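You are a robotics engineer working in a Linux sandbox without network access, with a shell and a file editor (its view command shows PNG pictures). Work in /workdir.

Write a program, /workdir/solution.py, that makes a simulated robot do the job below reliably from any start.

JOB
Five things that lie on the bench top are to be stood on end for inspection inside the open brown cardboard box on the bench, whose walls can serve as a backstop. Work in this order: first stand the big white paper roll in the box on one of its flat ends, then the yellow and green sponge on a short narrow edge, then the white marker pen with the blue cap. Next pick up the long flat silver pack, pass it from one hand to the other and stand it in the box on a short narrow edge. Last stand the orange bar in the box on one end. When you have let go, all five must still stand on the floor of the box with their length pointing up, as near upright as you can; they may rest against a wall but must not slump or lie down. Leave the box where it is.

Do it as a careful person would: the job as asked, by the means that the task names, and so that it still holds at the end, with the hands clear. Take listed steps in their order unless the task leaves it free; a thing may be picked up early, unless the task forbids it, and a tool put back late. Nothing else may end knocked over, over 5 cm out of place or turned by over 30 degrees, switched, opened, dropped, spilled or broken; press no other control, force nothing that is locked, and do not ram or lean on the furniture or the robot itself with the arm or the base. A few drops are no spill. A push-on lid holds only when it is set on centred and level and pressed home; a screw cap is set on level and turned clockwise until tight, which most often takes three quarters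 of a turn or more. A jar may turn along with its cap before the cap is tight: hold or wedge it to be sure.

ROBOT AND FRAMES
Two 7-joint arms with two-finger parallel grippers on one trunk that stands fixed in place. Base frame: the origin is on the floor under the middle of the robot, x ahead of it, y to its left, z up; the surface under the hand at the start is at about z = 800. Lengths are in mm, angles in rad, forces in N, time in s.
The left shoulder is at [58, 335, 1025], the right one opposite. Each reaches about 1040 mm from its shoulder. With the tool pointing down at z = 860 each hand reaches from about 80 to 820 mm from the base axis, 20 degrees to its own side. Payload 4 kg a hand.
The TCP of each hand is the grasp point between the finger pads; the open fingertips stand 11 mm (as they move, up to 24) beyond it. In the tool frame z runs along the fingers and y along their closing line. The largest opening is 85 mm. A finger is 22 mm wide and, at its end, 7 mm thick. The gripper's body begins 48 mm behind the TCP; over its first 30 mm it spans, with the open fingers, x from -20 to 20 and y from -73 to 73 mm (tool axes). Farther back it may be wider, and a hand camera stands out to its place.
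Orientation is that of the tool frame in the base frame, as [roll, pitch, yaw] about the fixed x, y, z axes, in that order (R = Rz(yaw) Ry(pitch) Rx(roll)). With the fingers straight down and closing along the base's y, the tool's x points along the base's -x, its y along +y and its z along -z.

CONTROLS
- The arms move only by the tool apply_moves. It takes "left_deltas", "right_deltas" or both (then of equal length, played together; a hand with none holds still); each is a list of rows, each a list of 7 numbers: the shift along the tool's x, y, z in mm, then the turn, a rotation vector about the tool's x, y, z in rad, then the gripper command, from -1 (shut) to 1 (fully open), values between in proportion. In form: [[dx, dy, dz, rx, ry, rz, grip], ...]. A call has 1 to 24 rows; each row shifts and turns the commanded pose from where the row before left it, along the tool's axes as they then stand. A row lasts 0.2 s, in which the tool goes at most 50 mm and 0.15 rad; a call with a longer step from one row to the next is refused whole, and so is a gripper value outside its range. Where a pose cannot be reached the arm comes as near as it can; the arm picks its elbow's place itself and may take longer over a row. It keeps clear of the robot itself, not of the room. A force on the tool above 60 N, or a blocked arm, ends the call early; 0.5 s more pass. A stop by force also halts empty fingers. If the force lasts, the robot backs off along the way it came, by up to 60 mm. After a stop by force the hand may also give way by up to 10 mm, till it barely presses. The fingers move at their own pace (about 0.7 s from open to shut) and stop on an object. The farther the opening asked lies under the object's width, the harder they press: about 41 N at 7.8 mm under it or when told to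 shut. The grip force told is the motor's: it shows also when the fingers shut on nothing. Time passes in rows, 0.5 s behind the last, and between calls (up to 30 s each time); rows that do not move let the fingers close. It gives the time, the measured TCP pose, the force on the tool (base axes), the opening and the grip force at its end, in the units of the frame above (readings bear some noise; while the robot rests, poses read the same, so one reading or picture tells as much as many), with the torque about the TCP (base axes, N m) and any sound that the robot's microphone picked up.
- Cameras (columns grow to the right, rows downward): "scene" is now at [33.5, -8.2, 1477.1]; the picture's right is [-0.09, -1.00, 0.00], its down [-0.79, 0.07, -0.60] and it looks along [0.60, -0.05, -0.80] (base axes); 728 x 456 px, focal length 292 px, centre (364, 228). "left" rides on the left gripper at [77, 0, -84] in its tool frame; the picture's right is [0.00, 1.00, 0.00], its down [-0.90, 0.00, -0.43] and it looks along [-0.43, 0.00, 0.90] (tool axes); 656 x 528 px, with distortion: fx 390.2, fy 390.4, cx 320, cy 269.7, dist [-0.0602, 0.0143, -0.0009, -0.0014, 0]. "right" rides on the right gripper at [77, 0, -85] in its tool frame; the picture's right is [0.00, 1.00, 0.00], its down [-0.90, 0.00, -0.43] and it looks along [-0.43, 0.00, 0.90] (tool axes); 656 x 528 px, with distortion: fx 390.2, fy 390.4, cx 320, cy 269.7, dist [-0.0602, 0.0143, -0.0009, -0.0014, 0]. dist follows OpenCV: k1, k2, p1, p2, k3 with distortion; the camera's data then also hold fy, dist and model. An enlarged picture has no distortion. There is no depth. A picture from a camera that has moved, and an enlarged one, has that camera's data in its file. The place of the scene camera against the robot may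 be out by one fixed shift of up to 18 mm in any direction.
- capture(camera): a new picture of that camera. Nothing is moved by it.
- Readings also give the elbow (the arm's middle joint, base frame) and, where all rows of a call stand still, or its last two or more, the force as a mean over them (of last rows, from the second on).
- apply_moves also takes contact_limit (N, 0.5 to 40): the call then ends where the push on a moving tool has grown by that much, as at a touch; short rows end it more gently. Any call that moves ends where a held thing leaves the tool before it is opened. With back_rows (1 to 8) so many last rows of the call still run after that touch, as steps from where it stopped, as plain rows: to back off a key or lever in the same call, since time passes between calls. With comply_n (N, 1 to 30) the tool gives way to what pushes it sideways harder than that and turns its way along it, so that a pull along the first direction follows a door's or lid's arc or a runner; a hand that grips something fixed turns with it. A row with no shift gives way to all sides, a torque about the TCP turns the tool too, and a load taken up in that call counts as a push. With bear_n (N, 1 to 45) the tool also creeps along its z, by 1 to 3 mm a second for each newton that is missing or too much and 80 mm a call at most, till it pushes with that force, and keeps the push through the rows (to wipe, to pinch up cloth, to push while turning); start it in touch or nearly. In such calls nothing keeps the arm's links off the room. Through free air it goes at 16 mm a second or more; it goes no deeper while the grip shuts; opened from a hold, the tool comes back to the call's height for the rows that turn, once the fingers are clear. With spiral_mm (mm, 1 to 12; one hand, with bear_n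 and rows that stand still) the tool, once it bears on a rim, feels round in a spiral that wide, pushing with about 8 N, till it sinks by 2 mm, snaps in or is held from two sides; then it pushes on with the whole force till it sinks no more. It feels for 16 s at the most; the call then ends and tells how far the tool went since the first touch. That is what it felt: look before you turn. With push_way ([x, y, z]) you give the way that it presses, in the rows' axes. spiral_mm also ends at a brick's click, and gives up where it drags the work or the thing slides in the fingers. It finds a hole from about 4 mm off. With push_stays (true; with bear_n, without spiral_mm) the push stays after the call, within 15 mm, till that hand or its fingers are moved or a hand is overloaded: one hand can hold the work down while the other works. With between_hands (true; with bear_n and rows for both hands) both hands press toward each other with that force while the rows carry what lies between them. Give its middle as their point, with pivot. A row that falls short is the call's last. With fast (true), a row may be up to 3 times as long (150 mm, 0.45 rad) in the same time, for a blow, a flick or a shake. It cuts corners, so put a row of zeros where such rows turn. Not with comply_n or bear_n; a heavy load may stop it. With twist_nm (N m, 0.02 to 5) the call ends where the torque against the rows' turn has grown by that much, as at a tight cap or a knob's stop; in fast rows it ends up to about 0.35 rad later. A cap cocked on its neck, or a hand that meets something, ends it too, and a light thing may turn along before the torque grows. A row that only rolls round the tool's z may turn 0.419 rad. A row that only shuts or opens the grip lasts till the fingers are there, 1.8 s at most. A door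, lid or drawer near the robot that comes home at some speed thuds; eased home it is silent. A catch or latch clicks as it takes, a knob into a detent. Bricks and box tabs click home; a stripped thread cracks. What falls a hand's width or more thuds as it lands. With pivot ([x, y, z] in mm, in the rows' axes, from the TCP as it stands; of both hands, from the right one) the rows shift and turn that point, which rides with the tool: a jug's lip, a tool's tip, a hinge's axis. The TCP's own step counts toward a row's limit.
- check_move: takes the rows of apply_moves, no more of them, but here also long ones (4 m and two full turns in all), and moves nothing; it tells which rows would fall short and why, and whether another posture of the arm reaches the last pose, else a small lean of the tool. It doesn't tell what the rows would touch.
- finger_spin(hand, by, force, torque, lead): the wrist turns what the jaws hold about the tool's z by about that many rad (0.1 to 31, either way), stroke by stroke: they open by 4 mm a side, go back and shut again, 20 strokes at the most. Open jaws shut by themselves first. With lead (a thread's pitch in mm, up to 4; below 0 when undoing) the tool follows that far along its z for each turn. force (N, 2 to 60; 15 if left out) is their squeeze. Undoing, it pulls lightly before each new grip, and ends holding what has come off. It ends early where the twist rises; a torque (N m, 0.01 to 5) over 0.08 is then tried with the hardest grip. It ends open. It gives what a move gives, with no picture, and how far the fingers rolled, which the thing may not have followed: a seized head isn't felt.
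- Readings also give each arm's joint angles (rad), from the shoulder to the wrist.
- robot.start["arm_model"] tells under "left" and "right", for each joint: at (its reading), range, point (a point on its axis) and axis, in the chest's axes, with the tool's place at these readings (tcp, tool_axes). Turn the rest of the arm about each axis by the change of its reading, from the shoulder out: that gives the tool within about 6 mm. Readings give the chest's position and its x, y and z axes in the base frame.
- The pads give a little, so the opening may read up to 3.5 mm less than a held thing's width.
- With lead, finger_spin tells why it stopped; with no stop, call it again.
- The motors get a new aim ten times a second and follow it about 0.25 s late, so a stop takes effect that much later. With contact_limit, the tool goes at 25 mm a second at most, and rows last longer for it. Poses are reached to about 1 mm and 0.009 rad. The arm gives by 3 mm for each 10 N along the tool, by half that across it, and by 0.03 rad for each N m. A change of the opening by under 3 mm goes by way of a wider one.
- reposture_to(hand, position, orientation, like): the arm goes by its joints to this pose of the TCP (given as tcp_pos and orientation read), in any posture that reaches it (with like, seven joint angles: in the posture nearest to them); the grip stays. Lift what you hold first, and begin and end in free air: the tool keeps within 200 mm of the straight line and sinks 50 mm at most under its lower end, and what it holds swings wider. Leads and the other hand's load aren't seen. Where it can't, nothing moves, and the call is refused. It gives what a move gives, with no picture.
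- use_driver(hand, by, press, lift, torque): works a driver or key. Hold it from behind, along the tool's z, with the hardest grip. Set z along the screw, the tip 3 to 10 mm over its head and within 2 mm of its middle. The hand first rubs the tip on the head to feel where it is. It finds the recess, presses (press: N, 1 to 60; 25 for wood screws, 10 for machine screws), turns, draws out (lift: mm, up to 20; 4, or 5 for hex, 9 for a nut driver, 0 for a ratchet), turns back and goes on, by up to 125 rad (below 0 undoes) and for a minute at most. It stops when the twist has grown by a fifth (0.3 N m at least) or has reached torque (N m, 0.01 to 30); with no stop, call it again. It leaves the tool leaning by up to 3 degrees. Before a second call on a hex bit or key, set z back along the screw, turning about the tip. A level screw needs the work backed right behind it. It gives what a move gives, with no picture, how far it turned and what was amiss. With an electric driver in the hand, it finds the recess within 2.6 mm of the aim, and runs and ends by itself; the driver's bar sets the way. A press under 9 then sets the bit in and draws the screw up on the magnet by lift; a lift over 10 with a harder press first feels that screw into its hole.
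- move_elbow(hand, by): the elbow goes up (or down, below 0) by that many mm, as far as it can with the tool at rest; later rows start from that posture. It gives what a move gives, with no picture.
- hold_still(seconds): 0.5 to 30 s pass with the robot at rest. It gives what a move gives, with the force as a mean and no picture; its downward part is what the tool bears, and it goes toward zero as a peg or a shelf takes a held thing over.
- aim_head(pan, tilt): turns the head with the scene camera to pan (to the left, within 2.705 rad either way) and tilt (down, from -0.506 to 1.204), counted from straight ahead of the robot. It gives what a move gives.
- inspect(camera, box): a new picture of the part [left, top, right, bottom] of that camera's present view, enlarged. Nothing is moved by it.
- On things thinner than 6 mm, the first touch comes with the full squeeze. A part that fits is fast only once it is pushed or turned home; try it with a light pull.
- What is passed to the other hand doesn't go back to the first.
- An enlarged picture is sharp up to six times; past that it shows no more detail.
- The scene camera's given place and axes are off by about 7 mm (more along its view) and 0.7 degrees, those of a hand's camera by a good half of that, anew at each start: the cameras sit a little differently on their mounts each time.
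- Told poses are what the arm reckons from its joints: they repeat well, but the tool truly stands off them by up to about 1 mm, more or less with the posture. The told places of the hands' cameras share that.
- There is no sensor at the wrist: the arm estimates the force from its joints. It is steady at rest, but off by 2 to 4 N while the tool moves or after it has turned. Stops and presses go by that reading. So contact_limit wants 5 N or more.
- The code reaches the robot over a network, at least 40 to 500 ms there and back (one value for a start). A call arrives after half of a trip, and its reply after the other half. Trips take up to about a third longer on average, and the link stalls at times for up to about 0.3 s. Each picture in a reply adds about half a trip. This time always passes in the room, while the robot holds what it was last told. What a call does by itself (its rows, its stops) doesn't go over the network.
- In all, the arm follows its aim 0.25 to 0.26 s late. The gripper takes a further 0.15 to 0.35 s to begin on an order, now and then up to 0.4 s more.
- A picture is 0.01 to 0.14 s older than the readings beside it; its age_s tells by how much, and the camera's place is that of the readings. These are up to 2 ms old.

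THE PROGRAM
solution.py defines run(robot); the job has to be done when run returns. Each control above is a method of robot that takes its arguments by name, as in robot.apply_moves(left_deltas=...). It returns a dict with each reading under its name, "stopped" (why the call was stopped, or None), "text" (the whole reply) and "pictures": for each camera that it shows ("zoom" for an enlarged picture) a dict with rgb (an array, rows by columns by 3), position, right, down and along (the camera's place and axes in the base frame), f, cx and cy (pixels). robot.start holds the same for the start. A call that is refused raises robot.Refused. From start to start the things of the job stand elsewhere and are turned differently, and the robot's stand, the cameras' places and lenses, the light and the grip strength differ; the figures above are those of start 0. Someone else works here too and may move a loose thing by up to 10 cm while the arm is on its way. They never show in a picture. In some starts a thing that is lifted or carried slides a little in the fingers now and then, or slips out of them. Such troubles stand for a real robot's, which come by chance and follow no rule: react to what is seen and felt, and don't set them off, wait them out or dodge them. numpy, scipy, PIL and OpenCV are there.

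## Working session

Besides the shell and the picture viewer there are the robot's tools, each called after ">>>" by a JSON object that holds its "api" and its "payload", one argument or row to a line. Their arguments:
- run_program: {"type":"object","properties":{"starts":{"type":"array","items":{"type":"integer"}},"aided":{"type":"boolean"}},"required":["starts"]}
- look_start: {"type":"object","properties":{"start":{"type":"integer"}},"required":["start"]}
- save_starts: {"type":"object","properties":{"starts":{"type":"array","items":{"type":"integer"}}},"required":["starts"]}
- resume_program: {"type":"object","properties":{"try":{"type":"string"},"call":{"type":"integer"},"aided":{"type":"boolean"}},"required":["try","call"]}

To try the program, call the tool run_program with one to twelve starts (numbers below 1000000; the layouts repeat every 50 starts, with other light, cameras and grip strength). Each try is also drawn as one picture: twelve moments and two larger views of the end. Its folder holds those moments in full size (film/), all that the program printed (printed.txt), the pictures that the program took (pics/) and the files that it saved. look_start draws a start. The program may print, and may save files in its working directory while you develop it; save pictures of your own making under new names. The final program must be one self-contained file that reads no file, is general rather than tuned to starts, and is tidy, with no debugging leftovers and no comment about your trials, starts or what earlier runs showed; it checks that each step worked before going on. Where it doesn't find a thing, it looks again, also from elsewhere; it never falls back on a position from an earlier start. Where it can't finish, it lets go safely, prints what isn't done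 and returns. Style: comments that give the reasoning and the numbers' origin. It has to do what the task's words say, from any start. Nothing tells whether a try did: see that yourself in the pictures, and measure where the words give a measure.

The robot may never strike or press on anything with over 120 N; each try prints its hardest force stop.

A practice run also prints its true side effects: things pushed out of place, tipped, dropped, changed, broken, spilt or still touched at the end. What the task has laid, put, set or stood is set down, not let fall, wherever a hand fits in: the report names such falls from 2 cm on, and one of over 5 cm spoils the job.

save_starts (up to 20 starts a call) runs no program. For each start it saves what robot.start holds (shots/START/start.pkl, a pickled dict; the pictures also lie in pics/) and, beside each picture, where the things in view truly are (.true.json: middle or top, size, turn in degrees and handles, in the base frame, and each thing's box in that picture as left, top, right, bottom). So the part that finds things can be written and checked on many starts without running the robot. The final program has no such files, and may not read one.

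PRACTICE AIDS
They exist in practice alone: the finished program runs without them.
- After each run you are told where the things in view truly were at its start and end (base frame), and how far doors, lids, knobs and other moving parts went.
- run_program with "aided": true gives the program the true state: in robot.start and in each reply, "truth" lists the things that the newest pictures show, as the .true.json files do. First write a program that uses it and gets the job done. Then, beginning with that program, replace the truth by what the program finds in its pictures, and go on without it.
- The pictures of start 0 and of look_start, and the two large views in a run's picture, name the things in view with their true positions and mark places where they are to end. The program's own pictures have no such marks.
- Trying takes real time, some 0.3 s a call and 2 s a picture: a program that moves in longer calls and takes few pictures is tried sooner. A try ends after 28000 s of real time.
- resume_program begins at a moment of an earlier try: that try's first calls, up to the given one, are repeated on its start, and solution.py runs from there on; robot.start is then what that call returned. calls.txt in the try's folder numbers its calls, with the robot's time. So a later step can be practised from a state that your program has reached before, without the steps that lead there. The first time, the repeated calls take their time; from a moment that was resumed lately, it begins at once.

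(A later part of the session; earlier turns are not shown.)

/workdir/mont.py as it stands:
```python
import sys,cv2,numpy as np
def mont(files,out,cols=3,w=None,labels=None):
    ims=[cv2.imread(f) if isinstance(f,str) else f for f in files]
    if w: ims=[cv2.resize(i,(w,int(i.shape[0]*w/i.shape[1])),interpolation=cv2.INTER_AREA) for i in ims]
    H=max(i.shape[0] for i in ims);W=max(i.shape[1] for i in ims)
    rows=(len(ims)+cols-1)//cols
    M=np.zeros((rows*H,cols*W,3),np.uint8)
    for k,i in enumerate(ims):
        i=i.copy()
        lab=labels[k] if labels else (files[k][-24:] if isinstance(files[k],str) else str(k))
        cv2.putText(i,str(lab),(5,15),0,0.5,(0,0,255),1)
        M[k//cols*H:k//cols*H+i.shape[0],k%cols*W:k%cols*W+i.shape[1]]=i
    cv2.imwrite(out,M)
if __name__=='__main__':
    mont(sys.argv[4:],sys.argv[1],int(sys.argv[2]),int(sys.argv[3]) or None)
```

>>> {"api": "run_program", "payload": {
  "starts": [2,16,3,12],
  "aided": true
}}

```text
start 2: the program ran to its end; ended at 347 s after 206 calls; force stops 0; side effects: none; picture: runs/018_start2/film.png
truly, at the start (base frame, mm): till roll middle [580.0, 259.0, 833.0], turned 168.0 degrees; sponge middle [410.0, 382.0, 816.0]; marker pen middle [537.0, 15.0, 809.0], turned -148.0 degrees; dried fish pack middle [470.0, -150.0, 810.0], turned -90.0 degrees; crisp bar middle [470.0, -350.0, 814.0], turned -90.0 degrees; left carton flap middle [788.0, 202.0, 904.0], turned to 12.0 degrees (shut 0.0, open 270.0); front carton flap middle [709.0, -31.0, 904.0], turned to 11.9 degrees (shut 0.0, open 270.0); top bench drawer middle [590.0, 104.0, 686.0], slid to 0.0 (shut 0.0, open 455.0)
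truly, at the end (base frame, mm): till roll middle [899.0, -105.0, 844.0], turned -31.0 degrees; sponge middle [849.0, -32.0, 851.0]; marker pen middle [900.0, 163.0, 871.0], turned 50.0 degrees; dried fish pack middle [990.0, -15.0, 887.0], turned -73.0 degrees; crisp bar middle [961.0, 71.0, 866.0], turned -72.0 degrees
truly, parts that move: left carton flap turns from 0 (shut) to 270 (open) degrees: 12 at the start, 12 to 12.1 on the way, 12.1 at the end; front carton flap turns from 0 (shut) to 270 (open) degrees: 11.9 at the start, 11.9 to 11.9 on the way, 11.9 at the end; top bench drawer slides from 0 (shut) to 455 (open) mm: 0 at the start, 0 to 0 on the way, 0 at the end; second bench drawer slides from 0 (shut) to 455 (open) mm: 0 at the start, 0 to 0 on the way, 0 at the end; third bench drawer slides from 0 (shut) to 455 (open) mm: 0 at the start, 0 to 0 on the way, 0 at the end; back carton flap turns from 0 (shut) to 270 (open) degrees: 11.9 at the start, 11.9 to 11.9 on the way, 11.9 at the end; right carton flap turns from 0 (shut) to 270 (open) degrees: 12 at the start, 12 to 12.1 on the way, 12.1 at the end; bars key slides from 0 (shut) to 3 (open) mm: -0 at the start, -0 to -0 on the way, -0 at the end
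held marker pen t=159 off [ 0.2 -1.8  2.2] tilt 90 exp -90 w 16.8 38.5
  held marker pen t=162 off [ 1.  -1.1  2.2] tilt 90 exp -90 w 16.8 38.7
  touch 1.7 [0.2, 0.6, 1.5]
  stands {'name': 'marker pen', 'centre': [890.0, 159.0, 871.0], 'size': [135.0, 20.0, 18.0], 'yaw': 49.0, 'tilt': 90, 'foot_top_z': [804.0, 939.0]} exp [889.8 160.9 873.3]
  held silver pack t=193 off [ 1.   0.  -0.8] tilt 90 exp 0 w 49.6 39.3
  held silver pack t=201 off [-2.5  0.5 -1.1] tilt 94 exp 0 w 49.2 38.4
  air {'name': 'dried fish pack', 'centre': [511.0, -101.0, 872.0], 'size': [49.0, 20.0, 166.0], 'yaw': -135.0, 'tilt': 94, 'foot_top_z': [857.0, 888.0]} [ 510. -100.  875.]
  air {'name': 'dried fish pack', 'centre': [511.0, -101.0, 872.0], 'size': [49.0, 20.0, 166.0], 'yaw': -135.0, 'tilt': 94, 'foot_top_z': [857.0, 888.0]} [ 510. -100.  875.]
  held silver pack t=225 off [-3.   0.3  0.6] tilt 94 exp 0 w 49.2 38.2
  held silver pack t=233 off [-1.9  1.5 -0. ] tilt 7 exp 87 w 49.2 38.7
  held silver pack t=237 off [-1.2  1.4 -0.7] tilt 6 exp 87 w 49.2 38.4
  touch 1.0 [0.4, 0.9, 1.3]
  stands {'name': 'dried fish pack', 'centre': [984.0, -16.0, 887.0], 'size': [49.0, 20.0, 166.0], 'yaw': -72.0, 'tilt': 7, 'foot_top_z': [803.0, 970.0]} exp [982.9 -15.5 887.8]
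  held orange bar t=267 off [-0.4  1.  15.6] tilt 90 exp 0 w 30.0 38.6
  held orange bar t=274 off [-2.3 -0.3  8.4] tilt 5 exp 87 w 30.0 38.8
BOX MOVED [853.  17.] [850.7  16.8]
  held orange bar t=277 off [-1.6 -0.2  9. ] tilt 5 exp 87 w 30.0 38.9
orange bar: it met nothing to stand on
  held orange bar t=287 off [-2.1 -0.3  8.5] tilt 5 exp 87 w 30.0 38.9
  held orange bar t=290 off [-1.8  0.2  5.4] tilt 6 exp 87 w 30.0 39.1
orange bar: it met nothing to stand on
  held orange bar t=302 off [-2.2  0.7  6.1] tilt 6 exp 87 w 30.0 38.8
  held orange bar t=305 off [-1.5 -0.4  5.9] tilt 6 exp 87 w 30.0 38.6
orange bar: it met nothing to stand on
  held orange bar t=314 off [-2.5  0.4  4.9] tilt 7 exp 87 w 30.0 38.2
BOX MOVED [855.  18.] [853.  17.]
  held orange bar t=318 off [-1.3 -0.5  4.8] tilt 7 exp 87 w 30.0 38.6
orange bar: it met nothing to stand on
  held orange bar t=327 off [-2.4  0.3  4.2] tilt 6 exp 87 w 30.0 38.8
BOX MOVED [857.  20.] [855.  18.]
  held orange bar t=330 off [-2.  -0.7  4.7] tilt 7 exp 87 w 30.0 38.7
  touch -4.6 [0.2, 0.7, 0.4]
  stands {'name': 'crisp bar', 'centre': [961.0, 71.0, 866.0], 'size': [30.0, 28.0, 125.0], 'yaw': -72.0, 'tilt': 7, 'foot_top_z': [803.0, 930.0]} exp [958.7  70.2 861.8]

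start 16: the program crashed; ended at 427 s after 271 calls; force stops 0; side effects: picked bar is still touched; picture: runs/018_start16/film.png
truly, at the start (base frame, mm): till roll middle [633.0, 312.0, 833.0], turned 13.0 degrees; sponge middle [483.0, 360.0, 816.0]; marker pen middle [391.0, 58.0, 809.0], turned 89.0 degrees; dried fish pack middle [520.0, -150.0, 810.0], turned -90.0 degrees; crisp bar middle [520.0, -350.0, 814.0], turned -90.0 degrees; back carton flap middle [758.0, -6.0, 904.0], turned to 11.9 degrees (shut 0.0, open 270.0)
truly, at the end (base frame, mm): till roll middle [965.0, -5.0, 844.0], turned -160.0 degrees; sponge middle [911.0, -33.0, 851.0]; marker pen middle [1014.0, -56.0, 871.0], turned 10.0 degrees; dried fish pack middle [937.0, 114.0, 887.0], turned -40.0 degrees; crisp bar middle [953.0, -127.0, 1073.0], turned -100.0 degrees; left carton flap middle [871.0, -225.0, 904.0], turned to 12.0 degrees (shut 0.0, open 270.0); front carton flap middle [1054.0, -60.0, 904.0], turned to 11.9 degrees (shut 0.0, open 270.0); stock carton middle [906.0, -33.0, 885.0], turned 80.0 degrees; back carton flap middle [758.0, -6.0, 904.0], turned to 11.9 degrees (shut 0.0, open 270.0); right carton flap middle [941.0, 159.0, 904.0], turned to 12.0 degrees (shut 0.0, open 270.0)
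truly, parts that move: back carton flap turns from 0 (shut) to 270 (open) degrees: 11.9 at the start, 11.9 to 11.9 on the way, 11.9 at the end; right carton flap turns from 0 (shut) to 270 (open) degrees: 12 at the start, 12 to 12 on the way, 12 at the end; top bench drawer slides from 0 (shut) to 455 (open) mm: 0 at the start, 0 to 0 on the way, 0 at the end; second bench drawer slides from 0 (shut) to 455 (open) mm: 0 at the start, 0 to 0 on the way, 0 at the end; third bench drawer slides from 0 (shut) to 455 (open) mm: 0 at the start, 0 to 0 on the way, 0 at the end; front carton flap turns from 0 (shut) to 270 (open) degrees: 11.9 at the start, 11.9 to 11.9 on the way, 11.9 at the end; left carton flap turns from 0 (shut) to 270 (open) degrees: 12 at the start, 12 to 12 on the way, 12 at the end; bars key slides from 0 (shut) to 3 (open) mm: -0 at the start, -0 to -0 on the way, -0 at the end
0.0 24.0
  held orange bar t=321 off [ 0.6 -0.2 13.8] tilt 90 exp 0 w 30.0 23.0
  touch -0.6 [1.3, 2.1, 1.5]
  held orange bar t=345 off [ 0.   0.4 14.2] tilt 90 exp 0 w 30.0 24.1
  held orange bar t=354 off [-1.   0.8 15.2] tilt 3 exp 87 w 30.0 23.5
  held orange bar t=357 off [-0.4  0.3 14.8] tilt 3 exp 87 w 30.0 23.7
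orange bar: it met nothing to stand on
  held orange bar t=366 off [-1.4  1.  15. ] tilt 3 exp 87 w 30.0 23.2
  held orange bar t=369 off [-0.2 -0.1 15.3] tilt 3 exp 87 w 30.0 24.0
orange bar: it met nothing to stand on
  held orange bar t=378 off [-0.7  1.  15.2] tilt 3 exp 87 w 30.0 24.4
  held orange bar t=381 off [-1.1  1.5 15.1] tilt 3 exp 87 w 30.0 23.8
orange bar: it met nothing to stand on
  held orange bar t=390 off [-0.9  0.7 14.6] tilt 3 exp 87 w 30.0 24.3
  held orange bar t=393 off [-1.2  1.  15.9] tilt 3 exp 87 w 30.0 23.7
orange bar: it met nothing to stand on
  held orange bar t=403 off [-0.9  0.8 14.6] tilt 3 exp 87 w 30.0 23.4
  held orange bar t=406 off [-1.1  0.9 15.6] tilt 3 exp 87 w 30.0 23.8
orange bar: it met nothing to stand on
  held orange bar t=415 off [-1.4  0.7 14.8] tilt 3 exp 87 w 30.0 24.0
  held orange bar t=417 off [-0.8  0.7 15.4] tilt 3 exp 87 w 30.0 24.2
Traceback (most recent call last):
  File "solution.py", line 1252, in _adv2
    try: _adv(s,k)
         ~~~~^^^^^
  File "solution.py", line 1041, in advance
    self.put_in_box(spot)
    ~~~~~~~~~~~~~~~^^^^^^
  File "solution.py", line 1155, in put_in_box
    bot.touch_down(hand, goal)
    ~~~~~~~~~~~~~~^^^^^^^^^^^^
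  File "solution.py", line 1242, in _td2
    h=_td(s,hand,goal); print('  touch',round(h,1),s.reading[hand+'_force']); return h
  File "solution.py", line 978, in touch_down
    raise Setback("it met nothing to stand on")
<run_path>.Setback: it met nothing to stand on

During handling of the above exception, another exception occurred:

Traceback (most recent call last):
  File "solution.py", line 1165, in run
    Job(robot).run()
    ~~~~~~~~~~~~~~^^
  File "solution.py", line 1008, in run
    self.advance(kind)
    ~~~~~~~~~~~~^^^^^^
  File "solution.py", line 1255, in _adv2
    if _fails[0]>5: raise RuntimeError('too many setbacks')
                    ^^^^^^^^^^^^^^^^^^^^^^^^^^^^^^^^^^^^^^^
RuntimeError: too many setbacks

start 3: the program ran to its end; ended at 283 s after 172 calls; force stops 0; side effects: none; picture: runs/018_start3/film.png
truly, at the start (base frame, mm): till roll middle [586.0, 372.0, 833.0], turned 21.0 degrees; sponge middle [420.0, -36.0, 816.0]; marker pen middle [598.0, 111.0, 809.0], turned 33.0 degrees; dried fish pack middle [520.0, -200.0, 810.0], turned -90.0 degrees; crisp bar middle [520.0, -400.0, 814.0], turned -90.0 degrees; back carton flap middle [747.0, -114.0, 904.0], turned to 11.9 degrees (shut 0.0, open 270.0); right carton flap middle [846.0, 112.0, 904.0], turned to 12.0 degrees (shut 0.0, open 270.0)
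truly, at the end (base frame, mm): till roll middle [918.0, -86.0, 844.0], turned 174.0 degrees; sponge middle [906.0, 49.0, 851.0]; marker pen middle [988.0, -6.0, 871.0], turned 13.0 degrees; dried fish pack middle [1026.0, -131.0, 887.0], turned -76.0 degrees; crisp bar middle [975.0, -214.0, 866.0], turned 59.0 degrees
truly, parts that move: back carton flap turns from 0 (shut) to 270 (open) degrees: 11.9 at the start, 11.9 to 11.9 on the way, 11.9 at the end; right carton flap turns from 0 (shut) to 270 (open) degrees: 12 at the start, 12 to 12 on the way, 12 at the end; top bench drawer slides from 0 (shut) to 455 (open) mm: 0 at the start, 0 to 0 on the way, 0 at the end; second bench drawer slides from 0 (shut) to 455 (open) mm: 0 at the start, 0 to 0 on the way, 0 at the end; front carton flap turns from 0 (shut) to 270 (open) degrees: 11.9 at the start, 11.9 to 11.9 on the way, 11.9 at the end; left carton flap turns from 0 (shut) to 270 (open) degrees: 12 at the start, 12 to 12 on the way, 12 at the end; bars key slides from 0 (shut) to 3 (open) mm: -0 at the start, -0 to -0 on the way, -0 at the end; third bench drawer slides from 0 (shut) to 455 (open) mm: 0 at the start, 0 to 0 on the way, 0 at the end
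t 90 exp 90 w 65.5 42.2
  held paper roll t=57 off [-1.  -0.1  1.6] tilt 90 exp 90 w 65.5 42.4
  touch -0.7 [1.9, -0.3, 2.4]
  stands {'name': 'till roll', 'centre': [918.0, -86.0, 844.0], 'size': [80.0, 66.0, 66.0], 'yaw': 175.0, 'tilt': 90, 'foot_top_z': [804.0, 884.0]} exp [917.6 -86.2 843.3]
  held sponge t=85 off [-4.6  0.1 -2.8] tilt None exp 0 w 46.5 6.0
  held sponge t=95 off [-4.   0.8 -3.5] tilt None exp 90 w 46.5 5.8
  held sponge t=98 off [-4.5  0.2 -3.1] tilt None exp 90 w 46.5 6.0
  touch -1.9 [0.6, -0.2, 2.7]
  stands {'name': 'sponge', 'centre': [906.0, 49.0, 851.0], 'corners': [[940.0, 43.0, 819.0], [889.0, 80.0, 817.0], [871.0, 54.0, 886.0], [923.0, 18.0, 884.0]], 'top_z': 899.0} exp [904.1  46.4 847.2]
  held marker pen t=128 off [-0.9 -0.2 -0.6] tilt 2 exp 0 w 16.8 43.0
  held marker pen t=138 off [-0.7 -1.4  0.2] tilt 90 exp 90 w 16.8 43.6
  held marker pen t=141 off [-1.1 -0.7 -0.4] tilt 90 exp 90 w 16.8 42.7
  touch 0.4 [-1.2, -0.8, 0.9]
  stands {'name': 'marker pen', 'centre': [988.0, -6.0, 871.0], 'size': [135.0, 20.0, 18.0], 'yaw': 13.0, 'tilt': 90, 'foot_top_z': [804.0, 939.0]} exp [988.8  -6.1 871.8]
  held silver pack t=171 off [ 0.9 -0.3 -0.5] tilt 90 exp 0 w 49.7 42.2
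  held silver pack t=180 off [ 0.6  0.1 -0.1] tilt 90 exp 0 w 49.7 42.9
  air {'name': 'dried fish pack', 'centre': [514.0, -151.0, 876.0], 'size': [49.0, 20.0, 166.0], 'yaw': -150.0, 'tilt': 90, 'foot_top_z': [866.0, 887.0]} [ 515. -150.  875.]
  air {'name': 'dried fish pack', 'centre': [514.0, -151.0, 876.0], 'size': [49.0, 20.0, 166.0], 'yaw': -150.0, 'tilt': 90, 'foot_top_z': [866.0, 886.0]} [ 515. -150.  875.]
  held silver pack t=203 off [ 1.4 -0.5 -0.9] tilt 90 exp 0 w 49.3 42.4
  held silver pack t=212 off [ 1.4 -0.6 -1.6] tilt 3 exp 87 w 49.3 42.2
  held silver pack t=215 off [ 0.6 -0.3 -0.8] tilt 3 exp 87 w 49.3 42.7
  touch 1.2 [0.8, -0.1, 2.9]
  stands {'name': 'dried fish pack', 'centre': [1026.0, -131.0, 887.0], 'size': [49.0, 20.0, 166.0], 'yaw': -76.0, 'tilt': 4, 'foot_top_z': [803.0, 971.0]} exp [1025.5 -132.3  888.1]
  held orange bar t=250 off [ -1.3   0.6 -13.5] tilt 90 exp 0 w 30.1 43.3
  held orange bar t=265 off [ -1.4   0.1 -13.6] tilt 177 exp 87 w 30.1 42.5
  held orange bar t=268 off [ -1.7   0.2 -14.2] tilt 177 exp 87 w 30.1 42.9
  touch 13.3 [1.4, -0.4, 0.2]
  stands {'name': 'crisp bar', 'centre': [975.0, -214.0, 866.0], 'size': [30.0, 28.0, 125.0], 'yaw': 59.0, 'tilt': 173, 'foot_top_z': [802.0, 930.0]} exp [ 971.1 -211.9  879.9]

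start 12: the program ran to its end; ended at 293 s after 181 calls; force stops 0; side effects: none; picture: runs/018_start12/film.png
truly, at the start (base frame, mm): till roll middle [455.0, 292.0, 833.0], turned 170.0 degrees; sponge middle [611.0, 252.0, 816.0]; marker pen middle [578.0, 71.0, 809.0], turned 172.0 degrees; dried fish pack middle [520.0, -100.0, 810.0], turned -90.0 degrees; crisp bar middle [520.0, -300.0, 814.0], turned -90.0 degrees; left carton flap middle [742.0, -16.0, 904.0], turned to 12.0 degrees (shut 0.0, open 270.0); back carton flap middle [802.0, 224.0, 904.0], turned to 11.9 degrees (shut 0.0, open 270.0)
truly, at the end (base frame, mm): till roll middle [988.0, 95.0, 844.0], turned 154.0 degrees; stock carton top [895.0, 106.0, 804.0], turned 38.0 degrees; sponge middle [917.0, 158.0, 851.0]; marker pen middle [964.0, 19.0, 871.0], turned -12.0 degrees; dried fish pack middle [1028.0, 182.0, 887.0], turned -81.0 degrees; crisp bar middle [900.0, -34.0, 866.0], turned 38.0 degrees
truly, parts that move: left carton flap turns from 0 (shut) to 270 (open) degrees: 12 at the start, 12 to 12 on the way, 12 at the end; back carton flap turns from 0 (shut) to 270 (open) degrees: 11.9 at the start, 11.9 to 11.9 on the way, 11.9 at the end; top bench drawer slides from 0 (shut) to 455 (open) mm: 0 at the start, 0 to 0 on the way, 0 at the end; second bench drawer slides from 0 (shut) to 455 (open) mm: 0 at the start, 0 to 0 on the way, 0 at the end; third bench drawer slides from 0 (shut) to 455 (open) mm: 0 at the start, 0 to 0 on the way, 0 at the end; right carton flap turns from 0 (shut) to 270 (open) degrees: 12 at the start, 12 to 12 on the way, 12 at the end; front carton flap turns from 0 (shut) to 270 (open) degrees: 11.9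 at the start, 11.9 to 11.9 on the way, 11.9 at the end; bars key slides from 0 (shut) to 3 (open) mm: -0 at the start, -0 to -0 on the way, -0 at the end
: [988.0, 95.0, 844.0], 'size': [80.0, 66.0, 66.0], 'yaw': 158.0, 'tilt': 90, 'foot_top_z': [804.0, 884.0]} exp [986.7  95.4 843.8]
  held sponge t=81 off [-5.7 -0.3 -3.4] tilt None exp 0 w 46.8 5.3
  held sponge t=90 off [-5.9 -0.  -3.1] tilt None exp 90 w 46.8 5.6
  held sponge t=92 off [-5.5 -1.  -2.5] tilt None exp 90 w 46.8 5.2
sponge: it met nothing to stand on
  held sponge t=102 off [-5.8 -0.3 -2.9] tilt None exp 90 w 46.8 5.8
  held sponge t=105 off [-5.6 -0.7 -3.2] tilt None exp 90 w 46.8 5.6
  touch -0.4 [0.4, -1.4, 2.5]
  stands {'name': 'sponge', 'centre': [917.0, 158.0, 851.0], 'corners': [[948.0, 140.0, 817.0], [913.0, 193.0, 819.0], [886.0, 175.0, 884.0], [921.0, 122.0, 885.0]], 'top_z': 899.0} exp [914.7 153.  848.6]
  held marker pen t=138 off [-0.5 -1.5 -0.7] tilt 2 exp 0 w 16.8 27.8
  held marker pen t=151 off [-1.2 -0.9 -0.5] tilt 90 exp -90 w 16.8 27.3
  held marker pen t=153 off [-0.7 -0.5 -0.8] tilt 90 exp -90 w 16.8 27.9
  touch -1.0 [1.1, -0.2, 1.1]
  stands {'name': 'marker pen', 'centre': [964.0, 19.0, 871.0], 'size': [135.0, 20.0, 18.0], 'yaw': -12.0, 'tilt': 90, 'foot_top_z': [804.0, 939.0]} exp [963.8  20.1 870.5]
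  held silver pack t=187 off [-1.7 -0.8  1. ] tilt 90 exp 0 w 49.6 27.8
  held silver pack t=196 off [-1.5 -1.5  1.7] tilt 90 exp 0 w 49.6 27.5
  air {'name': 'dried fish pack', 'centre': [514.0, 148.0, 874.0], 'size': [49.0, 20.0, 166.0], 'yaw': -44.0, 'tilt': 90, 'foot_top_z': [864.0, 884.0]} [515. 150. 875.]
  air {'name': 'dried fish pack', 'centre': [514.0, 148.0, 874.0], 'size': [49.0, 20.0, 166.0], 'yaw': -44.0, 'tilt': 90, 'foot_top_z': [863.0, 884.0]} [515. 150. 875.]
  held silver pack t=224 off [-2.5  0.1 -1.1] tilt 90 exp 0 w 49.2 27.5
  held silver pack t=230 off [-2.1  0.  -1.7] tilt 3 exp 87 w 49.2 27.9
  held silver pack t=233 off [-2.9 -0.1 -1.4] tilt 3 exp 87 w 49.2 27.8
  touch 1.6 [1.7, 1.0, 2.3]
  stands {'name': 'dried fish pack', 'centre': [1028.0, 182.0, 887.0], 'size': [49.0, 20.0, 166.0], 'yaw': -81.0, 'tilt': 5, 'foot_top_z': [803.0, 971.0]} exp [1023.2  181.1  888.4]
  held orange bar t=269 off [  0.7   0.4 -16.8] tilt 90 exp 0 w 30.0 28.3
  held orange bar t=276 off [  0.9   0.5 -16.3] tilt 177 exp 87 w 30.0 27.4
  held orange bar t=278 off [  0.8  -0.4 -15.9] tilt 177 exp 87 w 30.0 27.8
  touch 15.3 [1.0, -1.2, 2.4]
  stands {'name': 'crisp bar', 'centre': [900.0, -34.0, 866.0], 'size': [30.0, 28.0, 125.0], 'yaw': 38.0, 'tilt': 174, 'foot_top_z': [803.0, 930.0]} exp [900.1 -33.7 882. ]
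```

```bash
cd /workdir; for d in $(ls -d runs/* | tail -4); do ls -l --time-style=full-iso $d/d*.pkl | awk '{print substr($7,1,8)}' | sed -n '1p;$p' | paste - -; done
```

```text
08:25:27	08:34:33
08:25:28	08:37:37
08:25:28	08:35:32
08:25:26	08:33:51
```

```bash
cd /workdir; for s in 2 16; do echo == $s; cut -c1-150 runs/018_start$s/printed.txt | head -42; done; grep -h -i "moved\|slip\|layout" runs/018_start{3,12}/printed.txt; python3 mont.py v/m.png 4 480 $(for s in 2 16 3 12; do python3 - <<E
import glob
print(' '.join(sorted(glob.glob('runs/018_start$s/pics/*[tf].png'))[i] for i in (-2,-1)))
E
done)
```

```text
== 2
layout 5.2 l58t1(131,0) l50t1(44,-26) r53t-1(-124,82) r68t1(74,115 s-0) r60t1(-16,112 s-0)
  held paper roll t=43 off [-1.1  0.1 -0.4] tilt 0 exp 0 w 65.5 38.6
  held paper roll t=56 off [-0.9 -0.4 -1.3] tilt 90 exp 90 w 65.5 38.8
  held paper roll t=60 off [-0.6 -0.2 -0.2] tilt 90 exp 90 w 65.5 38.3
  touch 0.7 [-1.0, -1.3, 1.5]
  stands {'name': 'till roll', 'centre': [893.0, -108.0, 844.0], 'size': [80.0, 66.0, 66.0], 'yaw': -71.0, 'tilt': 90, 'foot_top_z': [804.0, 884.0]} e
  held sponge t=100 off [-5.2  0.7 -3.1] tilt None exp 0 w 46.4 5.6
  held sponge t=107 off [-5.3 -0.2 -2.8] tilt None exp 90 w 46.4 6.2
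  held sponge t=110 off [-5.1  0.6 -3.9] tilt None exp 90 w 46.4 5.9
  touch 1.0 [0.1, 0.5, 3.4]
  stands {'name': 'sponge', 'centre': [842.0, -37.0, 851.0], 'corners': [[877.0, -41.0, 819.0], [867.0, -12.0, 884.0], [807.0, -34.0, 886.0], [818.0, 
  held marker pen t=145 off [-0.9 -0.9  0.1] tilt 1 exp 0 w 16.8 38.9
  held marker pen t=159 off [ 0.2 -1.8  2.2] tilt 90 exp -90 w 16.8 38.5
  held marker pen t=162 off [ 1.  -1.1  2.2] tilt 90 exp -90 w 16.8 38.7
  touch 1.7 [0.2, 0.6, 1.5]
  stands {'name': 'marker pen', 'centre': [890.0, 159.0, 871.0], 'size': [135.0, 20.0, 18.0], 'yaw': 49.0, 'tilt': 90, 'foot_top_z': [804.0, 939.0]} e
  held silver pack t=193 off [ 1.   0.  -0.8] tilt 90 exp 0 w 49.6 39.3
  held silver pack t=201 off [-2.5  0.5 -1.1] tilt 94 exp 0 w 49.2 38.4
  air {'name': 'dried fish pack', 'centre': [511.0, -101.0, 872.0], 'size': [49.0, 20.0, 166.0], 'yaw': -135.0, 'tilt': 94, 'foot_top_z': [857.0, 888.
  air {'name': 'dried fish pack', 'centre': [511.0, -101.0, 872.0], 'size': [49.0, 20.0, 166.0], 'yaw': -135.0, 'tilt': 94, 'foot_top_z': [857.0, 888.
  held silver pack t=225 off [-3.   0.3  0.6] tilt 94 exp 0 w 49.2 38.2
  held silver pack t=233 off [-1.9  1.5 -0. ] tilt 7 exp 87 w 49.2 38.7
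  held silver pack t=237 off [-1.2  1.4 -0.7] tilt 6 exp 87 w 49.2 38.4
  touch 1.0 [0.4, 0.9, 1.3]
  stands {'name': 'dried fish pack', 'centre': [984.0, -16.0, 887.0], 'size': [49.0, 20.0, 166.0], 'yaw': -72.0, 'tilt': 7, 'foot_top_z': [803.0, 970.
  held orange bar t=267 off [-0.4  1.  15.6] tilt 90 exp 0 w 30.0 38.6
  held orange bar t=274 off [-2.3 -0.3  8.4] tilt 5 exp 87 w 30.0 38.8
BOX MOVED [853.  17.] [850.7  16.8]
  held orange bar t=277 off [-1.6 -0.2  9. ] tilt 5 exp 87 w 30.0 38.9
orange bar: it met nothing to stand on
  held orange bar t=287 off [-2.1 -0.3  8.5] tilt 5 exp 87 w 30.0 38.9
  held orange bar t=290 off [-1.8  0.2  5.4] tilt 6 exp 87 w 30.0 39.1
orange bar: it met nothing to stand on
  held orange bar t=302 off [-2.2  0.7  6.1] tilt 6 exp 87 w 30.0 38.8
  held orange bar t=305 off [-1.5 -0.4  5.9] tilt 6 exp 87 w 30.0 38.6
orange bar: it met nothing to stand on
  held orange bar t=314 off [-2.5  0.4  4.9] tilt 7 exp 87 w 30.0 38.2
BOX MOVED [855.  18.] [853.  17.]
  held orange bar t=318 off [-1.3 -0.5  4.8] tilt 7 exp 87 w 30.0 38.6
orange bar: it met nothing to stand on
  held orange bar t=327 off [-2.4  0.3  4.2] tilt 6 exp 87 w 30.0 38.8
BOX MOVED [857.  20.] [855.  18.]
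== 16
layout 22.1 r50t1(39,-54) r42t1(0,0) r60t1(0,-110) r68t1(148,-1 s-30) r60t1(-84,-112 s0)
  held paper roll t=43 off [ 1.5 -0.1  0.2] tilt 0 exp 0 w 65.6 23.7
  held paper roll t=56 off [2.2 1.1 0.5] tilt 90 exp 90 w 65.6 23.5
  held paper roll t=59 off [ 1.6  0.2 -0.4] tilt 90 exp 90 w 65.6 23.1
  touch -0.0 [-0.5, 1.2, 1.5]
  stands {'name': 'till roll', 'centre': [965.0, -5.0, 844.0], 'size': [80.0, 66.0, 66.0], 'yaw': -168.0, 'tilt': 90, 'foot_top_z': [804.0, 884.0]} ex
  held sponge t=92 off [-5.8 -0.3 -2.2] tilt None exp 0 w 46.4 5.3
  held sponge t=96 off [-5.6  0.  -2.3] tilt None exp 0 w 46.4 5.7
  touch 2.4 [-0.9, 0.9, 2.7]
  held sponge t=122 off [-3.3 -0.7 -4.4] tilt None exp 0 w 46.0 5.8
  held sponge t=132 off [-3.1  1.5 -4.9] tilt None exp 90 w 46.0 5.4
  held sponge t=135 off [-3.2  1.9 -5.3] tilt None exp 90 w 46.0 5.8
  touch -1.4 [-1.8, -1.1, 3.1]
  stands {'name': 'sponge', 'centre': [911.0, -33.0, 851.0], 'corners': [[945.0, -41.0, 817.0], [896.0, -1.0, 819.0], [877.0, -25.0, 885.0], [926.0, -
  held marker pen t=172 off [-0.  -1.3 -0.1] tilt 2 exp 0 w 16.8 23.7
  held marker pen t=181 off [-0.1  0.6 -0.2] tilt 90 exp 90 w 16.8 23.8
  held marker pen t=184 off [-0.   0.1  0.9] tilt 91 exp 90 w 16.8 23.6
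  touch -0.0 [0.9, -0.6, 0.4]
  stands {'name': 'marker pen', 'centre': [1014.0, -56.0, 871.0], 'size': [135.0, 20.0, 18.0], 'yaw': 9.0, 'tilt': 90, 'foot_top_z': [804.0, 939.0]} e
  held silver pack t=215 off [ 0.6  0.6 -0.3] tilt 90 exp 0 w 49.2 23.3
  held silver pack t=230 off [0.4 0.  0.2] tilt 90 exp 0 w 49.2 24.2
  air {'name': 'dried fish pack', 'centre': [606.0, -50.0, 875.0], 'size': [49.0, 20.0, 166.0], 'yaw': -180.0, 'tilt': 90, 'foot_top_z': [865.0, 886.0
  air {'name': 'dried fish pack', 'centre': [606.0, -50.0, 875.0], 'size': [49.0, 20.0, 166.0], 'yaw': -180.0, 'tilt': 90, 'foot_top_z': [865.0, 885.0
  held silver pack t=261 off [-0.1  0.  -0.4] tilt 90 exp 0 w 49.6 23.8
  held silver pack t=273 off [ 0.8  1.6 -1.8] tilt 3 exp 87 w 49.6 24.1
  held silver pack t=277 off [-0.2  1.2 -0.3] tilt 3 exp 87 w 49.6 24.0
  touch 1.1 [0.2, 1.0, 0.6]
  stands {'name': 'dried fish pack', 'centre': [937.0, 114.0, 887.0], 'size': [49.0, 20.0, 166.0], 'yaw': -40.0, 'tilt': 6, 'foot_top_z': [803.0, 971.
  held orange bar t=315 off [ 0.9  0.1 14.5] tilt 90 exp 0 w 30.0 24.0
  held orange bar t=321 off [ 0.6 -0.2 13.8] tilt 90 exp 0 w 30.0 23.0
  touch -0.6 [1.3, 2.1, 1.5]
  held orange bar t=345 off [ 0.   0.4 14.2] tilt 90 exp 0 w 30.0 24.1
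  held orange bar t=354 off [-1.   0.8 15.2] tilt 3 exp 87 w 30.0 23.5
  held orange bar t=357 off [-0.4  0.3 14.8] tilt 3 exp 87 w 30.0 23.7
orange bar: it met nothing to stand on
  held orange bar t=366 off [-1.4  1.  15. ] tilt 3 exp 87 w 30.0 23.2
  held orange bar t=369 off [-0.2 -0.1 15.3] tilt 3 exp 87 w 30.0 24.0
orange bar: it met nothing to stand on
  held orange bar t=378 off [-0.7  1.  15.2] tilt 3 exp 87 w 30.0 24.4
  held orange bar t=381 off [-1.1  1.5 15.1] tilt 3 exp 87 w 30.0 23.8
orange bar: it met nothing to stand on
  held orange bar t=390 off [-0.9  0.7 14.6] tilt 3 exp 87 w 30.0 24.3
layout 12.4 l50t1(13,22) r50t1(-118,39) r60t1(-46,110) r68t1(84,115 s-0) r60t1(149,43 s-45)
layout 6.7 l58t1(66,-64) l50t1(44,26) l53t-1(0,-110) l68t1(148,-21 s-30) l60t1(-84,-112 s0)
```

View /workdir/runs/018_start12/film.png

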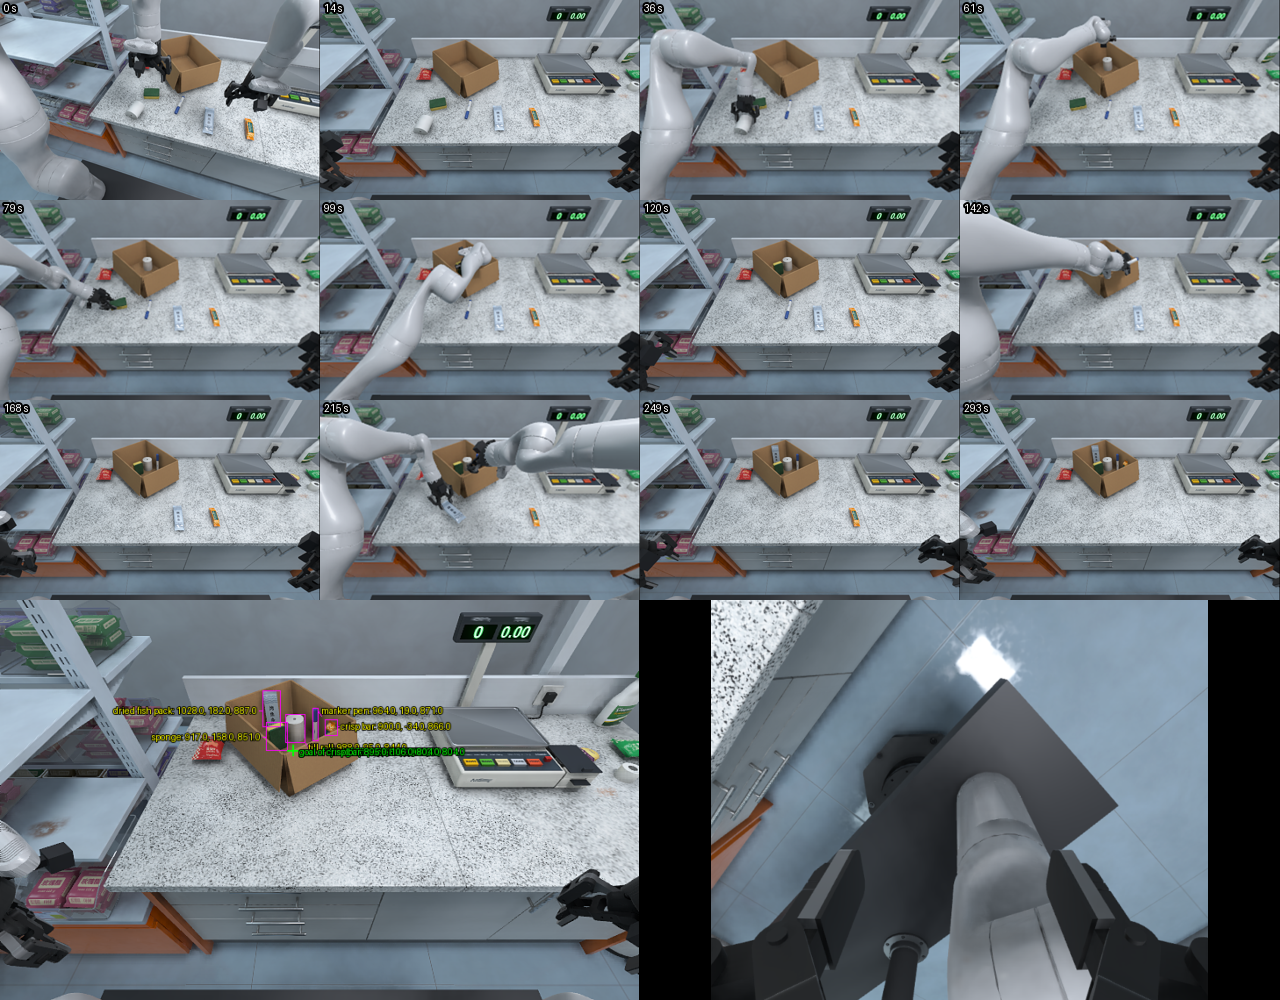

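```bash
cd /workdir && ls -la && wc -l src/*.py aided.py fake.py && cat build.py && cat src/a_head.py
```

```text
total 220
drwxr-xr-x  9 agent agent  4096 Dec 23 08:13 .
drwxr-xr-x 22 root  root   4096 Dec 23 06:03 ..
drwxr-xr-x  2 agent agent  4096 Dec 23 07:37 __pycache__
-rw-r--r--  1 agent agent  5415 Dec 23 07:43 aided.py
-rw-r--r--  1 agent agent   319 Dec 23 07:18 build.py
-rw-r--r--  1 agent agent  1815 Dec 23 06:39 dev.py
-rw-r--r--  1 agent agent  4459 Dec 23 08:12 fake.py
-rw-r--r--  1 agent agent  1008 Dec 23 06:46 gv.py
-rw-r--r--  1 agent agent  1282 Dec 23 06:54 kin.py
-rw-r--r--  1 agent agent 54984 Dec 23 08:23 lib0.py
-rw-r--r--  1 agent agent   787 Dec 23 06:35 mont.py
drwxr-xr-x  2 agent agent  4096 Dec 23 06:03 pics
drwxr-xr-x 20 agent agent  4096 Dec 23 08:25 runs
drwxr-xr-x 62 agent agent  4096 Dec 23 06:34 shots
-rw-r--r--  1 agent agent 60401 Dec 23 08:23 solution.py
drwxr-xr-x  2 agent agent  4096 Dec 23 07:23 src
drwxr-xr-x  3 agent agent  4096 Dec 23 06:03 start0
-rw-r--r--  1 agent agent   596 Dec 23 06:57 t1.py
-rw-r--r--  1 agent agent  1498 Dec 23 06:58 t2.py
-rw-r--r--  1 agent agent  1973 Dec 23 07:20 t3.py
-rw-r--r--  1 agent agent  1518 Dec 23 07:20 t4.py
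-rw-r--r--  1 agent agent   659 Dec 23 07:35 t5.py
-rw-r--r--  1 agent agent   426 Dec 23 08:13 t6.py
-rw-r--r--  1 agent agent  1036 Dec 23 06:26 tab.py
-rw-r--r--  1 agent agent  1897 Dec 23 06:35 truth.py
drwxr-xr-x  2 agent agent  4096 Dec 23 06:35 v
  112 src/a_head.py
  165 src/b_arm.py
  132 src/c_things.py
  222 src/d_room.py
  244 src/e_plan.py
  110 src/f_bot.py
  180 src/m_job.py
   90 aided.py
   74 fake.py
 1329 total
import sys,glob
src=''.join(open(f).read() for f in sorted(glob.glob('/workdir/src/[a-z]_*.py'))).rstrip()+'\n'
open('/workdir/lib0.py','w').write(src)
if len(sys.argv)>1:
    tail='' if sys.argv[1]=='final' else ''.join('\n\n'+open(f).read() for f in sys.argv[1:])
    open('/workdir/solution.py','w').write(src+tail)
"""Stand five things on end in an open carton with a two-armed robot.

The plan in short:

* A thing that lies flat is gripped with the hand leaning along its length.  Turned upright,
  it then hangs from a hand that slants over the carton's near wall.  The slant is also what
  lets the arm reach the far side of the carton.
* Roll, sponge and pen have flat ends and stand free.  Pack and bar end in thin crimped seams,
  so they are leant against a wall by a few degrees.
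* The five places are chosen together, so that no later hand sweeps an earlier thing.
* A thing that the placing hand cannot grip as it lies is first laid down where it can.  The
  pack goes from hand to hand in the air.

Lengths are in mm and angles in rad.  Poses are 4 x 4 matrices in the base frame.
"""
import itertools
from collections import namedtuple
from dataclasses import dataclass, field, replace

import cv2
import numpy as np
from scipy.optimize import least_squares
from scipy.spatial.distance import cdist
from scipy.spatial.transform import Rotation

HANDS = ("left", "right")
OTHER = {"left": "right", "right": "left"}
X, Y, Z = np.eye(3)
DEG = np.pi / 180

# The bench height is given with the job; the carton's sizes are measured.
BENCH_Z = 800.0
BOX_OUTER = np.array([180.0, 135.0])  # half length and half width
BOX_WALL = 4.0
BOX_INNER = BOX_OUTER - BOX_WALL
FLOOR_Z = BENCH_Z + BOX_WALL
RIM_Z = BENCH_Z + 170.0
FLAP_DROP, FLAP_REACH = 132.0, 33.0  # the 135 mm flaps hang from the rim, 12 degrees outward


class Setback(Exception):
    """A step did not work.  The thing in question is looked for again and tried anew."""


# ------------------------------------------------------------------------------------------
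# Poses
# ------------------------------------------------------------------------------------------

def pose(position=(0, 0, 0), axes=np.eye(3)):
    """One pose or a stack of poses, from positions and rotation matrices."""
    position, axes = np.asarray(position, float), np.asarray(axes, float)
    result = np.zeros(np.broadcast_shapes(position.shape[:-1], axes.shape[:-2]) + (4, 4))
    result[..., :3, :3], result[..., :3, 3], result[..., 3, 3] = axes, position, 1
    return result


def turn(axis, angle):
    """Rotation matrices about a unit axis (Rodrigues' formula), one for each angle."""
    cross = np.cross(np.eye(3), axis)
    angle = np.asarray(angle, float)[..., None, None]
    return np.eye(3) + np.sin(angle) * cross + (1 - np.cos(angle)) * (cross @ cross)


def inverse(frame):
    back = np.swapaxes(frame[..., :3, :3], -1, -2)
    return pose(-(back @ frame[..., :3, 3:])[..., 0], back)


def carry(frame, points):
    """Points given in a frame, expressed in that frame's parent."""
    return points @ np.swapaxes(frame[..., :3, :3], -1, -2) + frame[..., None, :3, 3]


def shifted(frame, offset):
    """The pose moved by an offset along the base axes."""
    return pose(frame[..., :3, 3] + offset, frame[..., :3, :3])


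def backed(tool, distance):
    """The tool's pose drawn back along its fingers."""
    return shifted(tool, -distance * tool[..., :3, 2])


def difference(first, second):
    """Distance and angle between two poses."""
    angle = Rotation.from_matrix(first[:3, :3].T @ second[:3, :3]).magnitude()
    return np.linalg.norm(first[:3, 3] - second[:3, 3]), angle


def between(first, second, step, angle_step):
    """Evenly spaced poses on the straight way from the first pose (left out) to the second."""
    distance, angle = difference(first, second)
    count = int(max(distance / step, angle / angle_step)) + 1
    share = np.arange(1, count + 1)[:, None] / count
    swing = Rotation.from_matrix(first[:3, :3].T @ second[:3, :3]).as_rotvec()
    return pose(first[:3, 3] + share * (second[:3, 3] - first[:3, 3]),
                first[:3, :3] @ Rotation.from_rotvec(share * swing).as_matrix())


def unit(vectors):
    return vectors / np.maximum(np.linalg.norm(vectors, axis=-1, keepdims=True), 1e-9)


def wrapped(angle):
    return (angle + np.pi) % (2 * np.pi) - np.pi


def grid(*ranges):
    """All combinations of the values in the ranges, one to a row."""
    return np.stack(np.meshgrid(*ranges, indexing="ij"), -1).reshape(-1, len(ranges)).astype(float)
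```

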